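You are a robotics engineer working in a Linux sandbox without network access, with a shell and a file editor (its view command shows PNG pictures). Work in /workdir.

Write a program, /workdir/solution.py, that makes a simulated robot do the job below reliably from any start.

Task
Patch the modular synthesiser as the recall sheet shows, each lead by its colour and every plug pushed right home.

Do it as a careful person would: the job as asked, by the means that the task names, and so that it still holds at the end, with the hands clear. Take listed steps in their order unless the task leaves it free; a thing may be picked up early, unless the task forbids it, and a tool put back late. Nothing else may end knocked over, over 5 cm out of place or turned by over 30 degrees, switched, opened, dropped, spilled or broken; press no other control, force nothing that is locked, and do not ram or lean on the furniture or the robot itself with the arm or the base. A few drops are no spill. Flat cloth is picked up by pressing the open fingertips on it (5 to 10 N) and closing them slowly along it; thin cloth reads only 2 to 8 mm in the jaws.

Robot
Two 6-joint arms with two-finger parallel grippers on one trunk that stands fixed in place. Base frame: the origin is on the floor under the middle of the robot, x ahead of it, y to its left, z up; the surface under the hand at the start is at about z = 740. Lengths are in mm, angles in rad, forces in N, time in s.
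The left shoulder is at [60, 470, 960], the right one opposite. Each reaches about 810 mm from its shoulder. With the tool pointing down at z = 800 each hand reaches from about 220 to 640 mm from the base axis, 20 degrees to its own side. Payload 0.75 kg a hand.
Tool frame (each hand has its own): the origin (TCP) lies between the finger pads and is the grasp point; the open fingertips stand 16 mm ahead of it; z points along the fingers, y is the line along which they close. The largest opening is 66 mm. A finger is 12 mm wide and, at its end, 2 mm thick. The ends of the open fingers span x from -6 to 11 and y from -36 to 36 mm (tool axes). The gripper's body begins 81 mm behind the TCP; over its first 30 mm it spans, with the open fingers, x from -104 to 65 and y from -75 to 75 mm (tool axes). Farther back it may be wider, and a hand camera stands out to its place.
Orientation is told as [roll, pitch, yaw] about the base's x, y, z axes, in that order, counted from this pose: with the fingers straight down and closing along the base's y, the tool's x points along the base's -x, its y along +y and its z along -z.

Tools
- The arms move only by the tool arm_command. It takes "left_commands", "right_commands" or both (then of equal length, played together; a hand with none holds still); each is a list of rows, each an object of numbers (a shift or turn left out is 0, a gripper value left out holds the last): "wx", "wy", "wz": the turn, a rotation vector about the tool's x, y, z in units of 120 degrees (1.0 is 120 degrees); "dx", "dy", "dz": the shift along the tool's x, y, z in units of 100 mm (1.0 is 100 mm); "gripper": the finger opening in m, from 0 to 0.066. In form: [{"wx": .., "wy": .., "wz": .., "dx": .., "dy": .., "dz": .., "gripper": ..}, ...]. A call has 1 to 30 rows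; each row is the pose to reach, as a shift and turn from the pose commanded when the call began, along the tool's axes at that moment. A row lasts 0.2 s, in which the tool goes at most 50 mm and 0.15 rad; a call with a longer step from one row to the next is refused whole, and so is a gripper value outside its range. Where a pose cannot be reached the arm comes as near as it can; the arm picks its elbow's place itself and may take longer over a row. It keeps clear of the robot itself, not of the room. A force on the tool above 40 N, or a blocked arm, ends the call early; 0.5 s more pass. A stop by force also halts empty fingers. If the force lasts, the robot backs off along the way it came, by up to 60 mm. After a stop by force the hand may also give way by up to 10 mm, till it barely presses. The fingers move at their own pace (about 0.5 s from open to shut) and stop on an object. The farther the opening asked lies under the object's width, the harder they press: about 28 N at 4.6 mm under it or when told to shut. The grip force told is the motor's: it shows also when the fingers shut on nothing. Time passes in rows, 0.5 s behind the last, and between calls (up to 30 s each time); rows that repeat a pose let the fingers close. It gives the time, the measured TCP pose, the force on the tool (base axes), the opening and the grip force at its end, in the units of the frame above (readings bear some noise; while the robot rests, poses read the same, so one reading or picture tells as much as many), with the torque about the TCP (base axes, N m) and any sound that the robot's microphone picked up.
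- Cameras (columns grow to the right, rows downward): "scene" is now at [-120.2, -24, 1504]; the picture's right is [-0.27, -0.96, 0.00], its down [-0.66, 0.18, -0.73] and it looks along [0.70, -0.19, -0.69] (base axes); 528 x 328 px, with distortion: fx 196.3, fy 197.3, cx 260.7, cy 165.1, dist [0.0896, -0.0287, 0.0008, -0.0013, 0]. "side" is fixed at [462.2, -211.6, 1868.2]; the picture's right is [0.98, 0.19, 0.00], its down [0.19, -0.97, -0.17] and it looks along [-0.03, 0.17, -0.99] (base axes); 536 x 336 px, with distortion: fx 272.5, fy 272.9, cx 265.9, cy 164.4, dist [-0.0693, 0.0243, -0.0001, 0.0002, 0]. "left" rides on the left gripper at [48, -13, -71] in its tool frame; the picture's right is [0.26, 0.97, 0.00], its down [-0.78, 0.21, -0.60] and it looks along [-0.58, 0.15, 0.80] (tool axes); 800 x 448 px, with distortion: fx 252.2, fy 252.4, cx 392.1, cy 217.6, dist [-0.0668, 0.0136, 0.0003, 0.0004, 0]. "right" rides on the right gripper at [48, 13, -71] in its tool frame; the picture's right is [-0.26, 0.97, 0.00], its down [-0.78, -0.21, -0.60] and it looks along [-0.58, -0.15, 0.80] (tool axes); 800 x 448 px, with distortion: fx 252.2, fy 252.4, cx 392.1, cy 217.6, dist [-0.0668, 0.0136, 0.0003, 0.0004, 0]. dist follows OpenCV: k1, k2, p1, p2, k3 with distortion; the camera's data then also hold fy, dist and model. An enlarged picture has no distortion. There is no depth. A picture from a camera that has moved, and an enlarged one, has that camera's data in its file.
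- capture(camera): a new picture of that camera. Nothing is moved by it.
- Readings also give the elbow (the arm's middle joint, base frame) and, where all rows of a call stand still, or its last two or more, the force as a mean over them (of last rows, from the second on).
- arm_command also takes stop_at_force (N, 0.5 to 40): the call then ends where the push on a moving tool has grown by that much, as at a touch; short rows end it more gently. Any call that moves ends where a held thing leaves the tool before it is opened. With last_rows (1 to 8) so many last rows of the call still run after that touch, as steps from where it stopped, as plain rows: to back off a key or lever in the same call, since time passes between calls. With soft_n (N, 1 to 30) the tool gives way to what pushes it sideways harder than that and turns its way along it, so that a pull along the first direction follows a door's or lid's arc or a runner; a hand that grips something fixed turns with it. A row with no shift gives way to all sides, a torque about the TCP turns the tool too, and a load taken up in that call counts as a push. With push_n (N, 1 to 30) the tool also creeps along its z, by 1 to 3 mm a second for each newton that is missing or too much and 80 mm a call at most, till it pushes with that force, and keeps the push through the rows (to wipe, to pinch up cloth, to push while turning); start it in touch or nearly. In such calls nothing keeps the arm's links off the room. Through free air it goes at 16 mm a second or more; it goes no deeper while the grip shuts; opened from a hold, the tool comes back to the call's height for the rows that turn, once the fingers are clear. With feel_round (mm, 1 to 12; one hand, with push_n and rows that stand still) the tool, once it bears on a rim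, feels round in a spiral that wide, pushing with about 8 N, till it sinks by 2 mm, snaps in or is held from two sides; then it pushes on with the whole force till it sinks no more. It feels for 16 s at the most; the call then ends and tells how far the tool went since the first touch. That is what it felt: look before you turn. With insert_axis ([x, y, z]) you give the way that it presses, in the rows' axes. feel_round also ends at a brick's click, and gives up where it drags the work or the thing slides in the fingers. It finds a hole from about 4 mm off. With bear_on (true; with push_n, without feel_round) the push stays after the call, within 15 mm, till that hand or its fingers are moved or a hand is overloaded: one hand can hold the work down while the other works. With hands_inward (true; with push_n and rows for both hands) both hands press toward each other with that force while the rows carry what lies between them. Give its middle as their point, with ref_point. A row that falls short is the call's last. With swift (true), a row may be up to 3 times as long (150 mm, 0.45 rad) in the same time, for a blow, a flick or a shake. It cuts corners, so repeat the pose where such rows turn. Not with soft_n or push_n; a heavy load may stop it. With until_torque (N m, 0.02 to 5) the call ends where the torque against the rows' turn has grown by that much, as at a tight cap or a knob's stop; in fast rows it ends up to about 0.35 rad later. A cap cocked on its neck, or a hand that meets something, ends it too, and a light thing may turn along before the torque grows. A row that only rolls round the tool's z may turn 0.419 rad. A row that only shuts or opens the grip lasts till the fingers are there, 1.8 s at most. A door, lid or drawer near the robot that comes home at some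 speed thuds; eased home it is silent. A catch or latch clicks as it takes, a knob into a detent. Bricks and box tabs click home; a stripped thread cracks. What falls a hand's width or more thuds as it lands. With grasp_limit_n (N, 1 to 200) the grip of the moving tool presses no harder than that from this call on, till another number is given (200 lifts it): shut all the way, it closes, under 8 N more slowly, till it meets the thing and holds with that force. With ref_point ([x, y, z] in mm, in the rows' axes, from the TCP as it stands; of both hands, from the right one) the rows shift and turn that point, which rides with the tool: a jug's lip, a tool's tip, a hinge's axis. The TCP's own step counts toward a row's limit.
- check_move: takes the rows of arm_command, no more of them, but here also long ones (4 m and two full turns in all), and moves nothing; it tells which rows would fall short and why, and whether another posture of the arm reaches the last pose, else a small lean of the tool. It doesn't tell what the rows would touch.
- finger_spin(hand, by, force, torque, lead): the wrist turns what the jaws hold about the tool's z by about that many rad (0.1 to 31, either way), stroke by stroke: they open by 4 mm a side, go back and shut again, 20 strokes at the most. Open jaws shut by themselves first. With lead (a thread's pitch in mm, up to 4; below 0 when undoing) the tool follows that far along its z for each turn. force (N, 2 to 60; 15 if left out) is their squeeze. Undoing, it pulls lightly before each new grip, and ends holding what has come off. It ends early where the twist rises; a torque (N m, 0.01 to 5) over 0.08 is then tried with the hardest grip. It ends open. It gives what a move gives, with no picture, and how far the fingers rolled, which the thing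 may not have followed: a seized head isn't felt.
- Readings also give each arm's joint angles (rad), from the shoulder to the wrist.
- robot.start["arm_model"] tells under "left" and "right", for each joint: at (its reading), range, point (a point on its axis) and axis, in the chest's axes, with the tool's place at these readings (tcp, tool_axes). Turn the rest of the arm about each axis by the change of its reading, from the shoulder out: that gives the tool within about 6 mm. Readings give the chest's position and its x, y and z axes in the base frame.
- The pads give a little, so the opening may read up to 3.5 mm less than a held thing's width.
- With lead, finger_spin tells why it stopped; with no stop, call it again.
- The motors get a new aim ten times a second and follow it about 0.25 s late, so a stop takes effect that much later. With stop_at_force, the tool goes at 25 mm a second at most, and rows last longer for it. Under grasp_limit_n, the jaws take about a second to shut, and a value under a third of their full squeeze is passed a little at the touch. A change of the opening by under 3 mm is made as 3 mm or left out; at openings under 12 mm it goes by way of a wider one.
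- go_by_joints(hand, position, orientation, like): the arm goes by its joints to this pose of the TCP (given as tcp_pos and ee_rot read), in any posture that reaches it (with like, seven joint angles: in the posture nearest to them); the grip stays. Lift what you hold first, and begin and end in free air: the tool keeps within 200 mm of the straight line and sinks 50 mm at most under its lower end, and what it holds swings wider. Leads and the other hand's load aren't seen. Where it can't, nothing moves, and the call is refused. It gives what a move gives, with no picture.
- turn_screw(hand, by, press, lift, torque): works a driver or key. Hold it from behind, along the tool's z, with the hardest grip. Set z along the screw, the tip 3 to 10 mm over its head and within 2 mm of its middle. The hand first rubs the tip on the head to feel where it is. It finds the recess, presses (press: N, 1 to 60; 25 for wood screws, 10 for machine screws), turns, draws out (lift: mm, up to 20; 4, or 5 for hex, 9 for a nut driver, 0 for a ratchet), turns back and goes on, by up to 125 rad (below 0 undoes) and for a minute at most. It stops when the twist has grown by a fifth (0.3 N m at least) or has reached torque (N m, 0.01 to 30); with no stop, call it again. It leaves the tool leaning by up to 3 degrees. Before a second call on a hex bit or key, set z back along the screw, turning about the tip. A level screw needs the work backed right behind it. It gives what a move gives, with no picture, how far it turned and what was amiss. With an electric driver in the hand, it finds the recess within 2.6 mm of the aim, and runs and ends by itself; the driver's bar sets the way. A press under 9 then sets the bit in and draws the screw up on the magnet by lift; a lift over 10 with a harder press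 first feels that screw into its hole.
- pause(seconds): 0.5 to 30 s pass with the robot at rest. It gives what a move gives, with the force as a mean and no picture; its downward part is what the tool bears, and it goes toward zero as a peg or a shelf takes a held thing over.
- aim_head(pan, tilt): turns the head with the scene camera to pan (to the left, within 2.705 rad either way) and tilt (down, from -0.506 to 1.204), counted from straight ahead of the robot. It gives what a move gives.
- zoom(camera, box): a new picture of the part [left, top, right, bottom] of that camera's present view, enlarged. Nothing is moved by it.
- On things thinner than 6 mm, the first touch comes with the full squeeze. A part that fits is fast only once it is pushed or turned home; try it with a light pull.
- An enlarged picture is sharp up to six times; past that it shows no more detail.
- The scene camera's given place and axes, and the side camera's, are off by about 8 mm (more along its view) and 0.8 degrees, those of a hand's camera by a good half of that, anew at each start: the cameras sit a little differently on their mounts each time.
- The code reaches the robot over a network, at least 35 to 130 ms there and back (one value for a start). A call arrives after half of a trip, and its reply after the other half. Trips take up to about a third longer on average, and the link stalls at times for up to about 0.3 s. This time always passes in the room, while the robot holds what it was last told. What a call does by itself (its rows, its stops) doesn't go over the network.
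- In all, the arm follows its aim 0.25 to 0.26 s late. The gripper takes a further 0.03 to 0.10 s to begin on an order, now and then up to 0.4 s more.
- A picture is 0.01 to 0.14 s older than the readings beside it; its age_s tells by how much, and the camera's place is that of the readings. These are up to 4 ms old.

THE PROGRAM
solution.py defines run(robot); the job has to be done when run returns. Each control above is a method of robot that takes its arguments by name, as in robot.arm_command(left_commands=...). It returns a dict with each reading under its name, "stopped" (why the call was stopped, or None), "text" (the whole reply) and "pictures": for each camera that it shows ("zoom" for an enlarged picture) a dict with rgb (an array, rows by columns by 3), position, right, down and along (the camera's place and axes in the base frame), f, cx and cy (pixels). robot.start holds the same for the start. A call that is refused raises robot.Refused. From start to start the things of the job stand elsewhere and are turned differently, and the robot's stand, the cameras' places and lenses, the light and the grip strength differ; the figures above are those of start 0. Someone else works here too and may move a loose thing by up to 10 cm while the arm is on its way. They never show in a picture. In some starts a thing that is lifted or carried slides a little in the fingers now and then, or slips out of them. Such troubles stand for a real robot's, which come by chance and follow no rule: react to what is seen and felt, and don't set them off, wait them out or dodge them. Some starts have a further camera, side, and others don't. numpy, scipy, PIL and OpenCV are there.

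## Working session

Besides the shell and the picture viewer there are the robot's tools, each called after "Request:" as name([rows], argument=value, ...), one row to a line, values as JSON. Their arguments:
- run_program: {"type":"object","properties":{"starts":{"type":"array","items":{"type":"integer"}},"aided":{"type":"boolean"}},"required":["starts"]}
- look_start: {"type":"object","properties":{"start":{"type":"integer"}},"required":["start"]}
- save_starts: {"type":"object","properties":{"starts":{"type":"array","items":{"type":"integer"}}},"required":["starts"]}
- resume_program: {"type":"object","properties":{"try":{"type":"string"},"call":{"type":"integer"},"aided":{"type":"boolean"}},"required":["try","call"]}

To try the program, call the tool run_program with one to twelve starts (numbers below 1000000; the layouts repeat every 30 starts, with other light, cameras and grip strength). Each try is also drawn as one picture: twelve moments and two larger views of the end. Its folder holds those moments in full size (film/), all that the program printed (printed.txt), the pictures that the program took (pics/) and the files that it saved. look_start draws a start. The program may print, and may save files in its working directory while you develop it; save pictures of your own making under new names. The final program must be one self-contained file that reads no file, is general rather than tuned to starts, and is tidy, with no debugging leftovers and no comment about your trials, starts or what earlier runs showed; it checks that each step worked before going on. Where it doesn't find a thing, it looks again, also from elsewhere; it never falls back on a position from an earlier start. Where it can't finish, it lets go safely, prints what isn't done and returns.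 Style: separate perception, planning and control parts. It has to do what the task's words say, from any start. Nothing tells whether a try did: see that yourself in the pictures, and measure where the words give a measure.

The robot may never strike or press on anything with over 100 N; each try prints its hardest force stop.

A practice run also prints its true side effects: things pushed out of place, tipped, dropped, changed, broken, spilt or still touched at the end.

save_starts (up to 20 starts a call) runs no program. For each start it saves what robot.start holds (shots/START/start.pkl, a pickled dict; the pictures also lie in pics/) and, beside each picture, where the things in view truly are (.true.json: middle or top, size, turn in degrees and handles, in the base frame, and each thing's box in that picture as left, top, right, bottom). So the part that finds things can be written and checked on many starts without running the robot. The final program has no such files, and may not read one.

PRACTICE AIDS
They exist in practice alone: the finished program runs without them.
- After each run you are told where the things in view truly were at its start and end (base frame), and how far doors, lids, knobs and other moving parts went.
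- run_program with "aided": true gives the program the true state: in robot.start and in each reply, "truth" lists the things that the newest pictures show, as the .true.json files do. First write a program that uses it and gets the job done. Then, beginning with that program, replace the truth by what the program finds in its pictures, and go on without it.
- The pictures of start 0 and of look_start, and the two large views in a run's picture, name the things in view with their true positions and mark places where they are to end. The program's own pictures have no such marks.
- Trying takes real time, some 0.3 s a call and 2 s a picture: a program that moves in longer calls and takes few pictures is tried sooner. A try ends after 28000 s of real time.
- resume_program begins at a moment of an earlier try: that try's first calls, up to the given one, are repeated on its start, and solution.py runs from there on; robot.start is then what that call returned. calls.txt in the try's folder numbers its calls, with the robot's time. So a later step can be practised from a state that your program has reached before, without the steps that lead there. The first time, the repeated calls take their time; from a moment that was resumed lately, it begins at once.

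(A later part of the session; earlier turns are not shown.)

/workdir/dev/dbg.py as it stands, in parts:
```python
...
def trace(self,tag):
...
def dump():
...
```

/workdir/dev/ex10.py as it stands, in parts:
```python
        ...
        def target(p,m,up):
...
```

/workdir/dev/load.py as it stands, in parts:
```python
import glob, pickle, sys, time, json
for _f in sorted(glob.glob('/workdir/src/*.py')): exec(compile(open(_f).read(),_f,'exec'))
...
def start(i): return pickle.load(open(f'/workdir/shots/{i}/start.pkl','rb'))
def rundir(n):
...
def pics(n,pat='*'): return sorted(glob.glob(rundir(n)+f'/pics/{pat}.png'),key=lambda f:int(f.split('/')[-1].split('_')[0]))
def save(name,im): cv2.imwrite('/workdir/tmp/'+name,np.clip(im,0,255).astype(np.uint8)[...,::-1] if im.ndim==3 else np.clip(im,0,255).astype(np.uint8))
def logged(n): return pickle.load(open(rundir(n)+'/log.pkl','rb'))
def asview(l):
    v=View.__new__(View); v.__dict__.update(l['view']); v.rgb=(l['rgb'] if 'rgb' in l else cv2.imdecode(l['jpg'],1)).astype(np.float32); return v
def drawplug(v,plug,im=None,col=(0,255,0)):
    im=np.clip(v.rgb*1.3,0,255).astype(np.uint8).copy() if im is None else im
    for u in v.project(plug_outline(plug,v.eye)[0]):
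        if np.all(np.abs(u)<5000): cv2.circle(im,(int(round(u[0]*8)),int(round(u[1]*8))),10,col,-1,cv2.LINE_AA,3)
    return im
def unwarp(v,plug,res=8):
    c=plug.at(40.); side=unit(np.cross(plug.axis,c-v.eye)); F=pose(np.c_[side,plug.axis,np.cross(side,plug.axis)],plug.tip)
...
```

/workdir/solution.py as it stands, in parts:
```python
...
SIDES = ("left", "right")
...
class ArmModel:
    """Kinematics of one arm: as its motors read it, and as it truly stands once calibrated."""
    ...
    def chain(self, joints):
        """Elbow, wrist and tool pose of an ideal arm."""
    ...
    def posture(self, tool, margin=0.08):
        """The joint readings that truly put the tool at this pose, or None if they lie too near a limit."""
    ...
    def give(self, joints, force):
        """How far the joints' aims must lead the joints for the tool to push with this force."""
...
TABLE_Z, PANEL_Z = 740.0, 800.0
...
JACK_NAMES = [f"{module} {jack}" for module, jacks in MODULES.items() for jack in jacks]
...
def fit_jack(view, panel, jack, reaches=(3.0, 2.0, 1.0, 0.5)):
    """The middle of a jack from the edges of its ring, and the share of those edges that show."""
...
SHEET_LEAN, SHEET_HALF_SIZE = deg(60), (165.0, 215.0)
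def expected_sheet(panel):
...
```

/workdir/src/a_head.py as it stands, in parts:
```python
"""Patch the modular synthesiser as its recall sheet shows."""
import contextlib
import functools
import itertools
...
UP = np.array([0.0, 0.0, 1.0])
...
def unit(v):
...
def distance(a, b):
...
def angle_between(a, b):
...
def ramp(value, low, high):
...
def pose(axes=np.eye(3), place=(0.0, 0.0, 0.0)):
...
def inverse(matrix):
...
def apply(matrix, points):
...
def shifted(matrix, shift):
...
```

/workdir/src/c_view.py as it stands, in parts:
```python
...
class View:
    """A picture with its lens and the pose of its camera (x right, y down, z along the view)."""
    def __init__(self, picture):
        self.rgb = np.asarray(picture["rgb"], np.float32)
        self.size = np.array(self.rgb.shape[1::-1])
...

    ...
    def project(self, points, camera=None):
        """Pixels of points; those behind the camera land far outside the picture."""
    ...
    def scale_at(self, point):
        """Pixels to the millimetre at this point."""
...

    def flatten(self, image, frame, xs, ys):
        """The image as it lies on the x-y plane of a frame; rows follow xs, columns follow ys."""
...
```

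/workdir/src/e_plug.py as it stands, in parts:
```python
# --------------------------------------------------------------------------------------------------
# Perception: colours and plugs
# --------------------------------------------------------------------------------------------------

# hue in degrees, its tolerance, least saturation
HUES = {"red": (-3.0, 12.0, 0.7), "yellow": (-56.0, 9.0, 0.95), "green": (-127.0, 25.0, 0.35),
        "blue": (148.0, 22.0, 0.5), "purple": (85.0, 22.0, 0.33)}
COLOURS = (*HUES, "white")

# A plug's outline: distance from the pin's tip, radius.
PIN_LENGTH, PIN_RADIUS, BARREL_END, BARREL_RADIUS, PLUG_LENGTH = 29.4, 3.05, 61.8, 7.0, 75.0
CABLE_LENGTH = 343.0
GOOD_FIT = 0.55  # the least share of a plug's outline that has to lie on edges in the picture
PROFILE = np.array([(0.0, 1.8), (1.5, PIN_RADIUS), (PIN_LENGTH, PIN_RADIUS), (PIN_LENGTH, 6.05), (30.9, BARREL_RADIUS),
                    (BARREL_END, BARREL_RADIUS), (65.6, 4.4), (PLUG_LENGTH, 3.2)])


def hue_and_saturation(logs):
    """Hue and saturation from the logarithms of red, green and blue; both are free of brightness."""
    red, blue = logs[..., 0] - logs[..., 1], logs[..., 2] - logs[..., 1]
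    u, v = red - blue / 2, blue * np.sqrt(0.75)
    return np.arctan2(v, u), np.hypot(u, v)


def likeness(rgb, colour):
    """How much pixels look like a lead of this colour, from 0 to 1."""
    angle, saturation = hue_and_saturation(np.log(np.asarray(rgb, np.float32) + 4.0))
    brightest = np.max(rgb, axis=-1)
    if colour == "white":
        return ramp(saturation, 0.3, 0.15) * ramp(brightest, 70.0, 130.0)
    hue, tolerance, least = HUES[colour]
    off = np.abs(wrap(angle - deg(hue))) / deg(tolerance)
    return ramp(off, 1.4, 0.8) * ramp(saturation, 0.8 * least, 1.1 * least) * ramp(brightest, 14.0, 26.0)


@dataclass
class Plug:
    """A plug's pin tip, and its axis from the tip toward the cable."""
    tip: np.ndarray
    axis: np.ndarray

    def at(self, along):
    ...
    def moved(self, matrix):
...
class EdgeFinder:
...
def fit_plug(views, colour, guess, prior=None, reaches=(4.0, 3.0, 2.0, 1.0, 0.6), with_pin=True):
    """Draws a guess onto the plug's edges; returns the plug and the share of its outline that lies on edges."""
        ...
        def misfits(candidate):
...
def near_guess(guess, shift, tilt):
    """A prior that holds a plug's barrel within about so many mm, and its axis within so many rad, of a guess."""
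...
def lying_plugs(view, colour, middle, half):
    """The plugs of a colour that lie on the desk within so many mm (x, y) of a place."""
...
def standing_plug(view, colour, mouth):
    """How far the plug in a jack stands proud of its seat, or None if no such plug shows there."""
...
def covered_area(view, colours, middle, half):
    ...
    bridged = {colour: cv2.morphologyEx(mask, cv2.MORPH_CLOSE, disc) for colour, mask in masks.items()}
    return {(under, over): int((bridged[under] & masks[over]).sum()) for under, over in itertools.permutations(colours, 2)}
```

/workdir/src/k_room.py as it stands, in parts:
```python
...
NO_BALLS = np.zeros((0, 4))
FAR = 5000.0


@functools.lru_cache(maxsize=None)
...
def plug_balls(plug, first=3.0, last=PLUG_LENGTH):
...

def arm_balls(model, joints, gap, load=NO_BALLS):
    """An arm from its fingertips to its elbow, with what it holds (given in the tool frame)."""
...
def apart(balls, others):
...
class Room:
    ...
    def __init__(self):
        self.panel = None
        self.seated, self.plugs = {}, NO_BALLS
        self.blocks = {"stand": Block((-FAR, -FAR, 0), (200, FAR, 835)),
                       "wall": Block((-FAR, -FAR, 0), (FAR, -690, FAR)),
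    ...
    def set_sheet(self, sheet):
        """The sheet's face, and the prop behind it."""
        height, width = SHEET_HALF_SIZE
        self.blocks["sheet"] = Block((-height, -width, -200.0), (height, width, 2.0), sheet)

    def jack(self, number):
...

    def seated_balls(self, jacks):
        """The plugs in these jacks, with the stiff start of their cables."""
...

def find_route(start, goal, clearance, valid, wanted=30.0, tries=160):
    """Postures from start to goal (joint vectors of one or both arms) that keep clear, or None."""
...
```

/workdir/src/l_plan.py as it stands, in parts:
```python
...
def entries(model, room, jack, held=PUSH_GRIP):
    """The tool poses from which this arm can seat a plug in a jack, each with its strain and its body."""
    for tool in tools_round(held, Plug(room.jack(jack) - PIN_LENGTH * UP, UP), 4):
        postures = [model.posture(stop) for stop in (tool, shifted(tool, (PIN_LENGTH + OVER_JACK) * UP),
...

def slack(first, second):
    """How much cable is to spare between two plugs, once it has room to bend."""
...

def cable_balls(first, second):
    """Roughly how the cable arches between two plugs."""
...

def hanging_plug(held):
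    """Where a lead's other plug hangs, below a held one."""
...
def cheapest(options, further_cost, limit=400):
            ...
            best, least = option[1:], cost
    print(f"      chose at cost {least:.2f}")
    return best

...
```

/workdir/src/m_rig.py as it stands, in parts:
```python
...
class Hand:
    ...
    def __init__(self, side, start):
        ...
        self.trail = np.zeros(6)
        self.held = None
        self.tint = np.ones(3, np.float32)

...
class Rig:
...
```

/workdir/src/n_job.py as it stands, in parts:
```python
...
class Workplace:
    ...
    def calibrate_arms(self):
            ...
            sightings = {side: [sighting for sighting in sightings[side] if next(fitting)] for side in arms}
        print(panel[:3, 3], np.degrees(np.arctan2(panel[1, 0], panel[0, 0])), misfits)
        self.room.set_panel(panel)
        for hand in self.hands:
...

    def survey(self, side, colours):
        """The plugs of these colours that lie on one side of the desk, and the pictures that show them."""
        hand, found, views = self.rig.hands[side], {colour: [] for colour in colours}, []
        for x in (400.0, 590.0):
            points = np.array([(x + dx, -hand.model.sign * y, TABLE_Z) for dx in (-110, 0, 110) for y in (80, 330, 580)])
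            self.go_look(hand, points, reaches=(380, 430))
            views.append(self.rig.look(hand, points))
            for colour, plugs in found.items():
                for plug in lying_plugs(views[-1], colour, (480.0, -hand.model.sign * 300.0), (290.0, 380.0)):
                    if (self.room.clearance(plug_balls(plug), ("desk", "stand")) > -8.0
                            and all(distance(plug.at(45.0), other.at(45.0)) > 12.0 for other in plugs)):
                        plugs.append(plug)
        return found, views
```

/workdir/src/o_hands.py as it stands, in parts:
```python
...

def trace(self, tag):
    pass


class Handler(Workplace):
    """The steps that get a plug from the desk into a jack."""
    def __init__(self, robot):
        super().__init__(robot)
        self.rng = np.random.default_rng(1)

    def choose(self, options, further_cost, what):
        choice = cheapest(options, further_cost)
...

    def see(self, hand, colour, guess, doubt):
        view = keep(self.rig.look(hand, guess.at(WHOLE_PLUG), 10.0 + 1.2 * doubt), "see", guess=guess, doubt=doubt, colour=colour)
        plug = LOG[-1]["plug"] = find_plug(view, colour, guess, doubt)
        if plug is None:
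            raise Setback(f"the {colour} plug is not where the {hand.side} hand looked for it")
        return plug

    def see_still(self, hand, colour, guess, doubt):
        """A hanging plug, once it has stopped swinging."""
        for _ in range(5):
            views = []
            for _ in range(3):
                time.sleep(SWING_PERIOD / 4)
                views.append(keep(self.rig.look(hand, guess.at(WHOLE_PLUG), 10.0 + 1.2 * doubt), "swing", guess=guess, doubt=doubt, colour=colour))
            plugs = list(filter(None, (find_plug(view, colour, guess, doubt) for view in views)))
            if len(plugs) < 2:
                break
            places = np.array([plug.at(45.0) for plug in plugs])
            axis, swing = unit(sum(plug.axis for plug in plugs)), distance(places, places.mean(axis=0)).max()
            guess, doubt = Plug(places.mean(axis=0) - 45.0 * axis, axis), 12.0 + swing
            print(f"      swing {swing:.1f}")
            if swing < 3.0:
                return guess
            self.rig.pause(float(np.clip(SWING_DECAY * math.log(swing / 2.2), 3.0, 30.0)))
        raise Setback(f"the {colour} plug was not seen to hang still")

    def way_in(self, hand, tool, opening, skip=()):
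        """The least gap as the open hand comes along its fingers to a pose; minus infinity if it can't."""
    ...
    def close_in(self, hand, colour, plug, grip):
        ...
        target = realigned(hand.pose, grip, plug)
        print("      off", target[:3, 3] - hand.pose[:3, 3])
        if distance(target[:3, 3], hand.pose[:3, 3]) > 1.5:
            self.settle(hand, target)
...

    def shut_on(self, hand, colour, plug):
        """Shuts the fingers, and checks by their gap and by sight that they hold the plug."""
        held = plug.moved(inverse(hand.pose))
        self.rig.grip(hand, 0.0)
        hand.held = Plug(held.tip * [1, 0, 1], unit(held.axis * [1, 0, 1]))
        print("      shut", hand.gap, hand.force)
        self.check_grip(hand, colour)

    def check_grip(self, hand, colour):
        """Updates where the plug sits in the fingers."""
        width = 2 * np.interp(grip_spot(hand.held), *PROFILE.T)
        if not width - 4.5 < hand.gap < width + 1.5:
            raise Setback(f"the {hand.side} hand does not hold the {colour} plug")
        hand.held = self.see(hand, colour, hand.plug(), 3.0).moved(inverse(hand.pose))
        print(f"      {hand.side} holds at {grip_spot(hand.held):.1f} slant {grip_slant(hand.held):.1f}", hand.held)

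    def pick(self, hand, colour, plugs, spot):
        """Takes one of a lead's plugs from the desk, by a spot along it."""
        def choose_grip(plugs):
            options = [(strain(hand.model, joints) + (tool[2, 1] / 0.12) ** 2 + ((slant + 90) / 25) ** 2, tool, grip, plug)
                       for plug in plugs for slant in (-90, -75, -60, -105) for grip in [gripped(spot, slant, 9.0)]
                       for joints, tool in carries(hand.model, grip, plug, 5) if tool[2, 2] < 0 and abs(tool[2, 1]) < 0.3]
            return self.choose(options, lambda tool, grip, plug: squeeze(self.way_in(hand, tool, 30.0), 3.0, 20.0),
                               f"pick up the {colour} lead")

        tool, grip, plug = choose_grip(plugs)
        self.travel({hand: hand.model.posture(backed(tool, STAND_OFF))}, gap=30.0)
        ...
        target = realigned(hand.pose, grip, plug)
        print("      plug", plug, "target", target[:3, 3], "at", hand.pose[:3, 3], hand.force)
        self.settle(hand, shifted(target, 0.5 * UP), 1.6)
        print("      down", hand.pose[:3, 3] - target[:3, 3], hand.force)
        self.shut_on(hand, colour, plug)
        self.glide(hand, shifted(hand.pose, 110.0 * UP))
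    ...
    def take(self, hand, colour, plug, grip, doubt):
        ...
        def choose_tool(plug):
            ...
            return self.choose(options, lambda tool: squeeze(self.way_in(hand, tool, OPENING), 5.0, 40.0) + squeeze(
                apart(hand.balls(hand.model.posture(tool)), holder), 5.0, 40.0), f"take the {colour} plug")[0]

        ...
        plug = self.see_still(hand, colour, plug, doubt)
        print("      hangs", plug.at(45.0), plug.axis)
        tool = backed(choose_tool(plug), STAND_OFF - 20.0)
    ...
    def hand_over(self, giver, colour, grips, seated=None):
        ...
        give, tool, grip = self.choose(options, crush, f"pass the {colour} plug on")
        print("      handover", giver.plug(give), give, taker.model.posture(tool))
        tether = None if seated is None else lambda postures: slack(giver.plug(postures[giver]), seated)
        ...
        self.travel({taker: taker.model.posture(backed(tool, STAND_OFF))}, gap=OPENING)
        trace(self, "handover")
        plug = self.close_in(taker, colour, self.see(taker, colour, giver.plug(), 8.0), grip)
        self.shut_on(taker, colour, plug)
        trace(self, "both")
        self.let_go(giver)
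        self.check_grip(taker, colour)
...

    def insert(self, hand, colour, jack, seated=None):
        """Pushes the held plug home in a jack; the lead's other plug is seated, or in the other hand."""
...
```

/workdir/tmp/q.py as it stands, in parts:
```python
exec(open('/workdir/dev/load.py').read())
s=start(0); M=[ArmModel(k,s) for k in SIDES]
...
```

View /workdir/tmp/m.png

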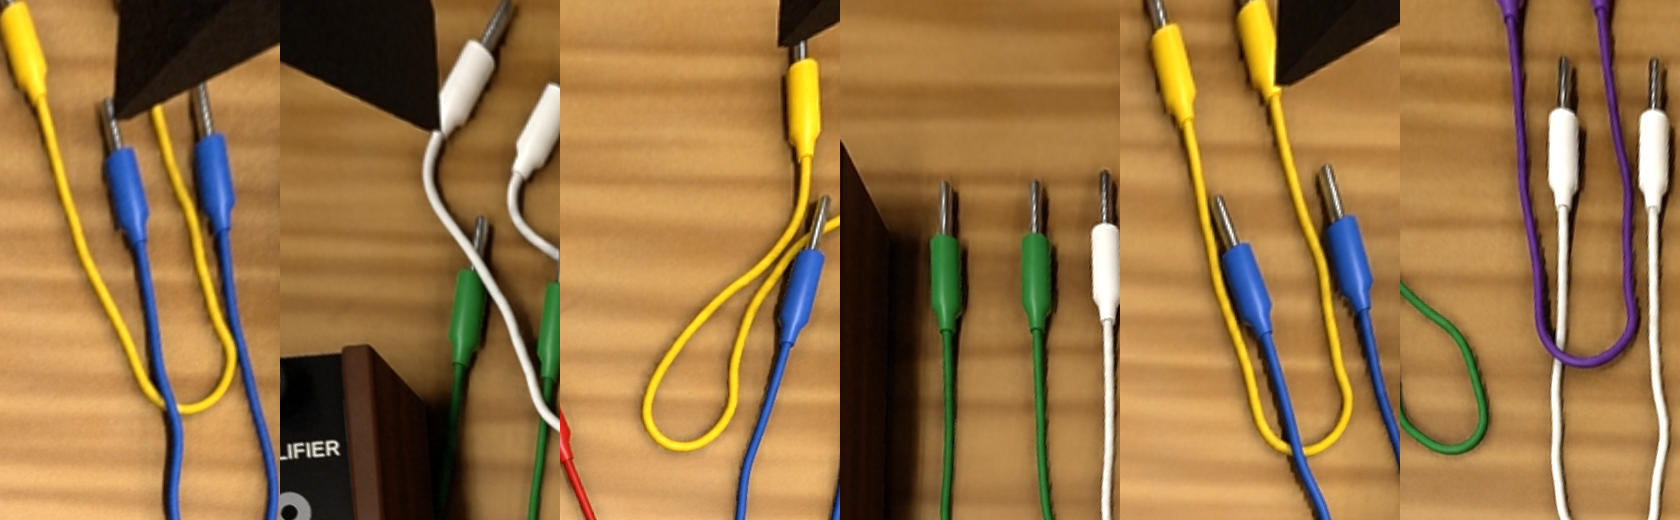

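```bash
cd /workdir; python3 - <<'E'
def sub(f,a,b,n=1):
    s=open(f).read(); assert s.count(a)>=1,(f,a); open(f,'w').write(s.replace(a,b) if n==0 else s.replace(a,b,n))
f='src/k_room.py'
sub(f,'''        self.panel = None
        self.seated, self.plugs = {}, NO_BALLS
''','''        self.panel = self.sheet = None
        self.seated, self.plugs, self.cables = {}, NO_BALLS, NO_BALLS
''')
sub(f,'''        height, width = SHEET_HALF_SIZE
''','''        height, width = SHEET_HALF_SIZE
        self.sheet = sheet
''')
s=open(f).read()
i=s.index('    def seated_balls('); j=s.index('def find_route')
s=s[:i]+'''    def plug_in(self, jack):
        return Plug(self.jack(jack) - PIN_LENGTH * UP, UP)

    def seated_balls(self, jacks):
        """The plugs in these jacks, with the stiff start of their cables."""
        return np.vstack([NO_BALLS] + [plug_balls(self.plug_in(jack), 36.0, 100.0) for jack in jacks])

    def jacks_of(self, colour):
        return [jack for jack in self.seated if self.seated[jack] == colour]

    def set_seated(self, jack, colour):
        """Notes which lead sits in a jack; None for an empty one."""
        self.seated = {number: lead for number, lead in {**self.seated, jack: colour}.items() if lead}
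        self.plugs = self.seated_balls(self.seated)
        self.cables = np.vstack([NO_BALLS] + [cable_balls(*map(self.plug_in, self.jacks_of(lead)))
                                              for lead in COLOURS if len(self.jacks_of(lead)) == 2])

    def clearance(self, balls, skip=()):
        gaps = [block.gap(balls) for name, block in self.blocks.items() if name not in skip]
        if "desk" not in skip:
            gaps.append((balls[:, 2] - balls[:, 3]).min() - TABLE_Z)
        if "plugs" not in skip:
            gaps += [apart(balls, self.plugs), max(apart(balls, self.cables), -5.0) + CABLE_GIVE]
        return min(gaps)


'''+s[j:]
s=s.replace('FAR = 5000.0\n','FAR = 5000.0\nCABLE_GIVE = 10.0  # a cable may be brushed so far aside\n')
g='src/l_plan.py'; t=open(g).read()
i=t.index('def cable_balls'); j=t.index('def hanging_plug')
s=s.replace('def arm_balls(',t[i:j]+'def arm_balls(',1); t=t[:i]+t[j:]
open(f,'w').write(s)
t=t.replace('    print(f"      chose at cost {least:.2f}")\n','    note(f"chose at {least:.2f}")\n')
t=t.replace('tools_round(held, Plug(room.jack(jack) - PIN_LENGTH * UP, UP), 4)','tools_round(held, room.plug_in(jack), 4)')
t=t.replace('''def slack(first, second):''','''def brushing(gap):
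    return (np.clip(20.0 - gap, 0.0, 40.0) / 25.0) ** 2


def slack(first, second):''')
t=t.rstrip()+'''


def by_pin(held):
    return grip_spot(held) < PIN_LENGTH


def fit_to_push(held):
    """Whether a plug sits in the fingers well enough to be pushed home."""
    return abs(grip_slant(held) - 50.0) < 9.0 and 43.0 < grip_spot(held) < 58.0 and -6.0 < held.at(grip_spot(held))[2] < 12.0


def next_probe(misses, view_line):
    """Where a hole is likeliest, from its seen place, after the pin has met the rim at some offsets."""
    steps = np.arange(-6.0, 6.1, 0.25)
    grid = np.stack(np.meshgrid(steps, steps, indexing="ij"), axis=-1)
    belief = np.exp(-0.5 * ((grid @ view_line / 1.8) ** 2 + (grid @ [-view_line[1], view_line[0]] / 0.9) ** 2))
    for miss in misses:
        belief *= 0.03 + ramp(distance(grid, miss), 0.8, 2.2)
    return np.r_[grid.reshape(-1, 2)[np.argmax(ndimage.gaussian_filter(belief, 3.0))], 0.0]


# --------------------------------------------------------------------------------------------------
# Planning: the order of the leads, and which arm seats which plug
# --------------------------------------------------------------------------------------------------

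class Planner:
    """Weighs every order by how awkward the arms' postures are, and how near they pass what is already seated."""

    PASSING = (0.0, 0.25, 0.6)  # by the number of plugs seated by the arm that picks the lead up

    def __init__(self, models, room, patch):
        self.patch, self.ways, self.failures = patch, {}, collections.Counter()
        jacks = list(itertools.chain(*patch.values()))
        plugs = {jack: room.seated_balls([jack]) for jack in jacks}
        cables = {colour: cable_balls(*map(room.plug_in, pair)) for colour, pair in patch.items()}
        for model, jack in itertools.product(models, jacks):
            if ways := list(entries(model, room, jack)):
                costs = {name: cost(np.array([apart(body, balls) for _, _, body in ways]))
                         for things, cost in ((plugs, crowding), (cables, brushing)) for name, balls in things.items()}
                self.ways[model.side, jack] = np.array([way[1] for way in ways]), costs

    def entry_cost(self, side, jack, seated):
        if (side, jack) not in self.ways:
            return 1000.0
        strains, costs = self.ways[side, jack]
        cables = sum(costs[colour] for colour, pair in self.patch.items() if seated.issuperset(pair))
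        plugs = np.max([0 * strains] + [costs[other] for other in seated], axis=0)
        return (strains + plugs + cables).min() + 0.5 * self.failures[side, jack]

    def lead_plan(self, colour, seated, picker):
        """The cost and the steps (side, jack) that finish one lead."""
        plans = []
        for jacks in itertools.permutations(set(self.patch[colour]) - seated):
            for sides in itertools.product(SIDES, repeat=len(jacks)):
                cost = sum(self.entry_cost(side, jack, seated | set(jacks[:number]))
                           for number, (side, jack) in enumerate(zip(sides, jacks)))
                plans.append((cost + self.PASSING[sides.count(picker)], list(zip(sides, jacks))))
        return min(plans)

    def next_lead(self, seated, pickers, delays):
        """The lead to go on with; pickers tells the open leads' sides, delays the cost of taking one of them now."""
        def cost_from(colour, seated, rest):
            return self.lead_plan(colour, seated, pickers[colour])[0] + least(seated.union(self.patch[colour]), rest - {colour})

        @functools.lru_cache(maxsize=None)
        def least(seated, rest):
            return min((cost_from(colour, seated, rest) for colour in rest), default=0.0)

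        return min(pickers, key=lambda colour: cost_from(colour, frozenset(seated), frozenset(pickers)) + delays[colour])


'''
open(g,'w').write(t)
sub('src/a_head.py','import contextlib\n','import collections\nimport contextlib\n')
sub('src/m_rig.py','''        self.held = None
''','''        self.held, self.held_fit = None, 0.0
''')
f='src/n_job.py'
sub(f,'        print(panel[:3, 3], np.degrees(np.arctan2(panel[1, 0], panel[0, 0])), misfits)\n','        note("panel", panel[:3, 3], np.degrees(np.arctan2(panel[1, 0], panel[0, 0])), misfits.max())\n')
s=open(f).read(); i=s.index('    def survey(')
s=s[:i]+'''    def survey(self, side, colours):
        """The plugs of these colours that lie on one side of the desk, and how the leads cover each other."""
        hand, found, covers = self.rig.hands[side], {colour: [] for colour in colours}, collections.Counter()
        middle, half = (480.0, -hand.model.sign * 300.0), (290.0, 380.0)
        for x in (400.0, 590.0):
            points = np.array([(x + dx, -hand.model.sign * y, TABLE_Z) for dx in (-110, 0, 110) for y in (80, 330, 580)])
            self.go_look(hand, points, reaches=(380, 430))
            view = self.rig.look(hand, points)
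            view.blank(self.room.sheet, *SHEET_HALF_SIZE)
            for colour, plugs in found.items():
                for plug in lying_plugs(view, colour, middle, half):
                    if (self.room.clearance(plug_balls(plug), ("desk", "stand")) > -8.0
                            and all(distance(plug.at(45.0), other.at(45.0)) > 12.0 for other in plugs)):
                        plugs.append(plug)
            view.blank(self.room.panel, 110.0, 180.0)
            covers |= covered_area(view, [colour for colour in colours if found[colour]], middle, half)
        return {colour: plugs for colour, plugs in found.items() if plugs}, covers


'''
open(f,'w').write(s)
sub('src/c_view.py','''    def flatten(self''','''    def blank(self, frame, half_x, half_y):
        """Blackens a rectangle on the x-y plane of a frame."""
        steps = np.linspace(-1.0, 1.0, 40)
        pixels = self.project(apply(frame, [(x * half_x, y * half_y, 0.0) for x in steps for y in steps]))
        if len(pixels := pixels[pixels[:, 0] > -1e4]):
            cv2.fillConvexPoly(self.rgb, cv2.convexHull(pixels.astype(np.int32)), (0, 0, 0))

    def flatten(self''')
sub('src/c_view.py','self.rgb = np.asarray(picture["rgb"], np.float32)','self.rgb = np.array(picture["rgb"], np.float32, order="C")')
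sub('src/e_plug.py','''    return {(under, over): int((bridged[under] & masks[over]).sum()) for under, over in itertools.permutations(colours, 2)}''',
'''    return collections.Counter({(under, over): int((bridged[under] & masks[over]).sum())
                                for under, over in itertools.permutations(colours, 2)})''')

f='src/o_hands.py'; s=open(f).read()
s=s.replace('''def trace(self, tag):
    pass


''','')
def between(s,a,b,new):
    i=s.index(a); j=s.index(b,i) if b else len(s); return s[:i]+new+s[j:]
s=between(s,'    def see(self','    def way_in','''    def see(self, hand, colour, guess, doubt):
        plug, share = find_plug(self.rig.look(hand, guess.at(WHOLE_PLUG), 10.0 + 1.2 * doubt), colour, guess, doubt)
        if share < GOOD_FIT:
            raise Setback(f"the {colour} plug is not where the {hand.side} hand looked for it")
        return plug

    def see_still(self, hand, colour, guess, doubt):
        """A hanging plug, once it has stopped swinging."""
        for _ in range(5):
            views = []
            for _ in range(3):
                time.sleep(SWING_PERIOD / 4)
                views.append(self.rig.look(hand, guess.at(WHOLE_PLUG), 10.0 + 1.2 * doubt))
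            plugs = [plug for plug, share in (find_plug(view, colour, guess, doubt) for view in views) if share > GOOD_FIT]
            if len(plugs) < 2:
                break
            places = np.array([plug.at(45.0) for plug in plugs])
            axis, swing = unit(sum(plug.axis for plug in plugs)), distance(places, places.mean(axis=0)).max()
            guess, doubt = Plug(places.mean(axis=0) - 45.0 * axis, axis), 12.0 + swing
            note(f"swing {swing:.1f}")
            if swing < 3.0:
                return guess
            self.rig.pause(float(np.clip(SWING_DECAY * math.log(swing / 2.2), 3.0, 30.0)))
        raise Setback(f"the {colour} plug was not seen to hang still")

''')
s=s.replace('''        print("      off", target[:3, 3] - hand.pose[:3, 3])\n''','')
s=between(s,'    def shut_on','    def pick','''    def shut_on(self, hand, colour, plug):
        """Shuts the fingers, and checks by their gap and by sight that they hold the plug."""
        held = plug.moved(inverse(hand.pose))
        self.rig.grip(hand, 0.0)
        hand.held, hand.held_fit = Plug(held.tip * [1, 0, 1], unit(held.axis * [1, 0, 1])), 0.0
        self.check_grip(hand, colour)

    def check_grip(self, hand, colour):
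        """Updates where the plug sits in the fingers; a poorer picture counts only if it shows that the plug has moved."""
        if hand.gap < 2.0:
            hand.held = None
            raise Setback(f"the {hand.side} hand does not hold the {colour} plug")
        guess = hand.plug()
        view = self.rig.look(hand, guess.at(WHOLE_PLUG), 16.0)
        kept, kept_fit = fit_plug([view], colour, guess, near_guess(guess, 0.1, 0.002), (1.0, 0.6))
        plug, fit = max((find_plug(view, colour, guess, doubt) for doubt in ((3.0,) if kept_fit > GOOD_FIT else (3.0, 20.0))),
                        key=lambda found: found[1])
        note(f"grip {hand.side} gap {hand.gap} kept {kept_fit:.2f} free {fit:.2f} best {hand.held_fit:.2f}")
        if max(fit, kept_fit) < GOOD_FIT:
            raise Setback(f"the {colour} plug does not show in the {hand.side} hand")
        if fit > hand.held_fit or fit > kept_fit + 0.12:
            kept, hand.held_fit = plug, fit
        hand.held = kept.moved(inverse(hand.pose))
        note(f"holds at {grip_spot(hand.held):.1f} slant {grip_slant(hand.held):.1f}", hand.held.at(grip_spot(hand.held))[1:], hand.held.axis[1:2])

''')
s=s.replace('''        print("      plug", plug, "target", target[:3, 3], "at", hand.pose[:3, 3], hand.force)\n''','')
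s=s.replace('''        print("      down", hand.pose[:3, 3] - target[:3, 3], hand.force)\n''','''        note("down", hand.pose[:3, 3] - target[:3, 3], hand.force)\n''')
s=s.replace('print("      hangs"','note("hangs"').replace('print("      handover", giver.plug(give), give, taker.model.posture(tool))','note("handover", giver.plug(give).at(45.0), giver.plug(give).axis)')
s=s.replace('''        trace(self, "handover")\n''','').replace('''        trace(self, "both")\n''','')
s=s.replace('''                apart(hand.balls(hand.model.posture(tool)), holder), 5.0, 40.0)''','''                apart(hand.balls(hand.model.posture(tool)), holder), 5.0, 40.0)''')
s=between(s,'    def insert(',None,'''    def choose_entry(self, hand, jack, held):
        """The tool pose in which the hand holds a plug seated in this jack."""
        others = self.room.seated_balls(set(self.room.seated) - {jack})
        options = [(cost + crowding(apart(balls, others)) + brushing(apart(balls, self.room.cables))
                    + sum(angle_between(tool[:3, 2], failed) < 0.3 for failed in self.failed_entries[jack]), tool)
                   for tool, cost, balls in entries(hand.model, self.room, jack, held)]
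        return self.choose(options, lambda tool: 0.0, f"reach {JACK_NAMES[jack]}")[0]

    def see_jack(self, hand, jack):
        for _ in range(2):
            mouth, share = fit_jack(self.rig.look(hand, self.room.jack(jack)[None], 30.0), self.room.panel, jack)
            note(f"jack {share:.2f}", mouth - self.room.jack(jack))
            if share > 0.3 and distance(mouth, self.room.jack(jack)) < 8.0:
                return mouth
            self.glide(hand, shifted(hand.pose, 12.0 * UP))
        raise Setback(f"{JACK_NAMES[jack]} does not show where it should")

    def insert(self, hand, colour, jack, seated=None):
        """Pushes the held plug home in a jack; the lead's other plug is seated, or in the other hand."""
        home = self.choose_entry(hand, jack, hand.held)
        over = hand.model.posture(shifted(home, (PIN_LENGTH + OVER_JACK) * UP))
        note("azimuth", round(np.degrees(np.arctan2(home[1, 2], home[0, 2]))), hand.model.posture(home))
        other, goals = self.other(hand), {hand: over}
        if other.held is not None:
            goals[other] = self.wait_posture(other, hand, [over, hand.model.posture(home)])
        self.travel(goals, 160.0, lambda postures: slack(hand.plug(postures[hand]), seated or other.plug(postures[other])))
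        self.check_grip(hand, colour)
        try:
            self.glide(hand, realigned(home, hand.held, Plug(self.room.jack(jack) + 16.0 * UP, UP)))
            mouth = self.see_jack(hand, jack)
            self.check_grip(hand, colour)
            snapped = self.press(hand, self.find_hole(hand, colour, mouth))
            if not snapped and not self.is_home(hand, colour, mouth):
                raise Setback(f"the {colour} plug did not go home in {JACK_NAMES[jack]}")
        except Setback:
            self.failed_entries[jack].append(home[:3, 2])
            hand.held_fit = 0.0
            self.glide(hand, shifted(hand.pose, OVER_JACK * UP), 60.0)
            raise
        self.room.set_seated(jack, colour)
        self.let_go(hand, 24.0, 45.0)

    def is_home(self, hand, colour, mouth):
        proud = standing_plug(self.rig.look(hand, mouth + np.outer([0.0, 70.0], UP), 12.0), colour, mouth)
        return proud is not None and proud < 2.0

    def sink(self, hand, target, offset, force=0.0):
        """Aims at a pose close below, beyond it by what this further force takes."""
        path = hand.line_to(target)
        aim = hand.aims_along(path, offset)[-1] + hand.model.give(path[-1], -force * UP)
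        return self.rig.play({hand: [(hand.aim + aim) / 2, aim, aim]})

    def find_hole(self, hand, colour, mouth):
        """Probes lightly till the pin slips into the jack; returns the tool pose in which the plug will be home."""
        view_line, misses = unit((mouth - apply(hand.pose, hand.model.mount[:3, 3]))[:2]), []
        for _ in range(7):
            hover = realigned(hand.pose, hand.held, Plug(mouth + next_probe(misses, view_line) + 3.0 * UP, UP))
            self.settle(hand, hover, 1.0)
            offset = hand.joints - hand.aim - hand.trail
            for _ in range(2):
                self.sink(hand, shifted(hover, (hand.pose[2, 3] - hover[2, 3] - 7.0) * UP), offset)
                tip = hand.plug().tip - mouth
                note("probe", tip, hand.force)
                if tip[2] < -3.0:
                    return realigned(hand.pose, hand.held, Plug(mouth + [*tip[:2] / 2, -PIN_LENGTH], UP)), offset
            misses.append(tip[:2])
            self.rig.play({hand: [hand.aims_along(hand.line_to(shifted(hand.pose, 6.0 * UP)), offset)[-1]] * 2})
            self.check_grip(hand, colour)
        raise Setback(f"the {colour} plug does not find the hole")

    def press(self, hand, plan):
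        """Sinks the hand to a pose straight below it, harder only while the plug stands; tells whether it snapped in."""
        (home, offset), force, drift = plan, 0.0, np.zeros(3)
        for _ in range(24):
            before = hand.pose[2, 3] - home[2, 3]
            went_on = self.sink(hand, shifted(home, max(before - 4.5, -2.5) * UP - drift), offset, force)
            left, snapped = hand.pose[:3, 3] - home[:3, 3], "snap" in self.rig.reply["text"]
            note(f"press {force:.0f}", left, hand.force, snapped, self.rig.reply["stopped"])
            if snapped or left[2] < -2.0 or not went_on or force > 28.0:
                break
            drift = np.clip(drift + 0.5 * left * [1, 1, 0], -3.0, 3.0)
            force += 4.0 * (before - left[2] < 2.0)
        self.rig.play({hand: [hand.joints - offset] * 2})
        return snapped


''')
s=s.replace('''        self.rng = np.random.default_rng(1)
''','''        self.rng = np.random.default_rng(1)
        self.failed_entries = collections.defaultdict(list)
''')
open(f,'w').write(s)

open('src/p_job.py','w').write('''# --------------------------------------------------------------------------------------------------
# The job: lead by lead
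# --------------------------------------------------------------------------------------------------

PIN_GRIPS = [gripped(PIN_SPOT, slant, 7.0) for slant in (-70, -90, -110)]
BARREL_GRIPS = [PUSH_GRIP]


class Patcher(Handler):
    def __init__(self, robot):
        super().__init__(robot)
        self.patch, self.planner = {}, None
        self.lying, self.covers, self.setbacks = {}, {}, collections.Counter()

    def prepare(self):
        self.calibrate_arms()
        self.patch = self.read_patch()
        self.planner = Planner([hand.model for hand in self.hands], self.room, self.patch)
        self.rest(*self.hands)

    def open_leads(self):
        return [colour for colour in self.patch if len(self.room.jacks_of(colour)) < 2]

    def take_stock(self, side):
        self.lying[side], self.covers[side] = self.survey(side, self.open_leads())
        note("lying", side, {colour: [plug.at(45.0)[:2].round() for plug in plugs] for colour, plugs in self.lying[side].items()}, self.covers[side])

    def choose_lead(self):
        for side in SIDES:
            if side not in self.lying:
                self.take_stock(side)
        pickers = {colour: side for side in SIDES for colour in self.lying[side] if colour in self.open_leads()}
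        if not pickers:
            raise Setback("no further lead was found")
        delays = {colour: 0.4 * self.setbacks[colour] + sum(
            3.0 * ramp(self.covers[side][colour, other] - self.covers[side][other, colour], 3.0, 10.0) for other in pickers)
            for colour, side in pickers.items()}
        colour = self.planner.next_lead(self.room.seated, pickers, delays)
        return colour, self.rig.hands[pickers[colour]]

    def advance(self, colour, picker):
        """The next step with a lead, from how it is held and seated now."""
        holders = [hand for hand in self.hands if hand.held is not None]
        seated = next(map(self.room.plug_in, self.room.jacks_of(colour)), None)
        steps = [(self.rig.hands[side], jack) for side, jack in self.planner.lead_plan(colour, set(self.room.seated), picker.side)[1]]
        pushers = {hand for hand, _ in steps}
        ready = [(hand, jack) for hand, jack in steps if hand in holders and fit_to_push(hand.held)]
        note("plan", colour, [(hand.side, jack) for hand, jack in steps])
        if not holders:
            self.rest(self.other(picker))
            plugs = self.lying.pop(picker.side)[colour]
            self.pick(picker, colour, plugs, BARREL_SPOT if pushers == {picker} else PIN_SPOT)
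            self.check_grip(picker, colour)
            self.lift(picker)
        elif ready and (seated or len(holders) == 2):
            self.insert(ready[0][0], colour, ready[0][1], seated)
        elif len(holders) == 2:
            raise Setback("neither plug is fit to be pushed")
        else:
            holder, taker = holders[0], self.other(holders[0])
            if not seated and taker in pushers and (fit_to_push if holder in pushers else by_pin)(holder.held):
                self.hang(holder)
                self.check_grip(holder, colour)
                self.take(taker, colour, hanging_plug(holder.plug()), PUSH_GRIP, 45.0)
            else:
                self.hand_over(holder, colour, [PUSH_GRIP] if by_pin(holder.held) else PIN_GRIPS, seated)
                self.rest(holder)

    def patch_lead(self, colour, picker):
        while colour in self.open_leads():
            self.advance(colour, picker)
        self.rest(*self.hands)

    def work(self):
        self.prepare()
        while self.open_leads():
            self.patch_lead(*self.choose_lead())


def run(robot):
    Patcher(robot).work()
''')
open('dev/dbg.py','w').write('''

import pickle, sys, traceback
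np.set_printoptions(precision=1,suppress=True,linewidth=200)
LOG=[]; JOB=[None]; DEPTH=[0]
def now(): return JOB[0].rig.reply['t'] if JOB[0] else 0
def note(*a): print('  '*DEPTH[0]+' '.join(map(str,a)))
def _wrap(cls,name):
    f=getattr(cls,name)
    def g(self,*a,**k):
        JOB[0]=self; d=[x.side if isinstance(x,Hand) else x for x in a if isinstance(x,(Hand,str,int))]
        note(f'>{name}',*d,f't={now():.0f} c={NC[0]}'); DEPTH[0]+=1
        try: return f(self,*a,**k)
        finally: DEPTH[0]-=1
    setattr(cls,name,g)
for _n in 'prepare take_stock pick lift hang take hand_over insert patch_lead unplug reseat inspect recover'.split():
    if hasattr(Patcher,_n): _wrap(Patcher,_n)
NC=[0]; _call=Rig.call
def _c(self,name,**k):
    NC[0]+=1; r=_call(self,name,**k)
    for l in r['text'].split('\\n'):
        if 'heard' in l and 'snap' not in l: note('HEARD',l)
    if r.get('stopped'): note('STOPPED',r['stopped'])
    return r
Rig.call=_c
_look=Rig.look
def _l(self,hand,*a,**k):
    v=_look(self,hand,*a,**k); v.n=len(LOG); fr=sys._getframe(1)
    LOG.append(dict(tag=fr.f_code.co_name,up=fr.f_back.f_code.co_name,t=now(),side=hand.side,tint=hand.tint,view={a:b for a,b in v.__dict__.items() if a!='rgb'},tool=hand.pose,truth=self.reply.get('truth'))); return v
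Rig.look=_l
_find=find_plug
def find_plug(view,colour,guess,doubt):
    p,s=_find(view,colour,guess,doubt); LOG[view.n].update(colour=colour,guess=(guess.tip,guess.axis),doubt=doubt,plug=(p.tip,p.axis),share=s)
    if LOG[view.n]['tag']!='check_grip': note(f'fit#{view.n} {s:.2f}',p.at(45.)-guess.at(45.),f'{np.degrees(angle_between(p.axis,guess.axis)):.1f}')
    return p,s
def stash(w): pickle.dump(dict(P=w.room.panel,S=w.room.sheet,patch=w.patch,err={h.side:h.model.errors for h in w.hands},tint={h.side:h.tint for h in w.hands}),open('cal.pkl','wb'))
def snapshot(w,tag):
    for cam in ('side','scene'):
        try: v=View(next(iter(w.rig.robot.capture(camera=cam)['pictures'].values())))
        except Exception: continue
        p=np.r_[w.room.panel[:2,3],900.]; c=v.project(p); half=v.size*min(300*v.scale_at(p)/v.size[1],1)/2*1.5; half=np.minimum(half,v.size/2); c=np.clip(c,half,v.size-half)
        z=View(next(iter(w.rig.robot.zoom(camera=cam,box=[int(a) for a in np.r_[c-half,c+half]])['pictures'].values()))); NC[0]+=2
        LOG.append(dict(tag='snap',what=tag,t=now(),cam=cam,view={a:b for a,b in z.__dict__.items() if a!='rgb'},tint=1.0))
def run(robot):
    w=Patcher(robot)
    try: w.work(); print('END',now())
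    except Exception as e:
        print('FAILED',now(),repr(e),[f'{f.name}:{f.lineno}' for f in traceback.extract_tb(e.__traceback__) if f.name!='g'][-6:])
    finally:
        if w.room.sheet is not None: stash(w); snapshot(w,'end')
        pickle.dump(LOG,open('log.pkl','wb')); print('\\n'*12+f'seated {len(w.room.seated)} t {now()}')
''')
s=open('dev/load.py').read()
s=s.replace("import glob,","note=lambda *a:None\nimport glob,")
s=between(s,'def logged','def drawplug','''def logged(n):
    L=pickle.load(open(rundir(n)+'/log.pkl','rb')); fs=pics(n); J=[json.load(open(f[:-4]+'.json')) for f in fs]; k=0
    for l in L:
        for j in range(k,len(J)):
            if distance(J[j]['position'],l['view']['told'][:3,3])<0.2 and abs(J[j]['f']-l['view']['focal'][0])<0.2: l['file']=fs[j]; k=j+1; break
    return L
def asview(l):
    v=View.__new__(View); v.__dict__.update(l['view']); v.rgb=np.ascontiguousarray(cv2.imread(l['file'])[...,::-1].astype(np.float32)/l['tint'],np.float32); return v
''')
open('dev/load.py','w').write(s)
E
cat > dev/mk.sh <<'E'
#!/bin/bash
cd /workdir; cat src/*.py dev/dbg.py ${1:+dev/$1.py} > solution.py; python3 -m py_compile solution.py && wc -l solution.py
E
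dev/mk.sh; python3 -m pyflakes solution.py 2>/dev/null | head; cat > tmp/a.py <<'E'
exec(open('/workdir/dev/load.py').read())
cal=pickle.load(open('runs/019_start4/cal.pkl','rb')); S=start(4); room=Room(); room.set_panel(cal['P']); room.set_sheet(expected_sheet(cal['P']))
M=[ArmModel(s,S) for s in SIDES]; t=time.time(); P=Planner(M,room,cal['patch']); print(time.time()-t)
pk={c:'left' if c in('red','blue','yellow') else 'right' for c in COLOURS}; seated=set()
while pk:
    c=P.next_lead(seated,pk,collections.Counter()); print(c,P.lead_plan(c,seated,pk.pop(c)),time.time()-t); seated|=set(cal['patch'][c])
E
python3 tmp/a.py
```

```text
1878 solution.py
0.3981781005859375
green (np.float64(0.6873584337145211), [('left', 4), ('right', 10)]) 0.42794132232666016
yellow (np.float64(0.271038956347011), [('right', 0), ('right', 2)]) 0.44109654426574707
white (np.float64(0.8570125902583732), [('left', 1), ('right', 6)]) 0.44643640518188477
red (np.float64(0.3026178565098587), [('right', 7), ('right', 9)]) 0.4483757019042969
purple (np.float64(0.8950012270460117), [('right', 11), ('right', 12)]) 0.44907474517822266
blue (np.float64(0.2705175142197356), [('right', 3), ('right', 13)]) 0.4494364261627197
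```

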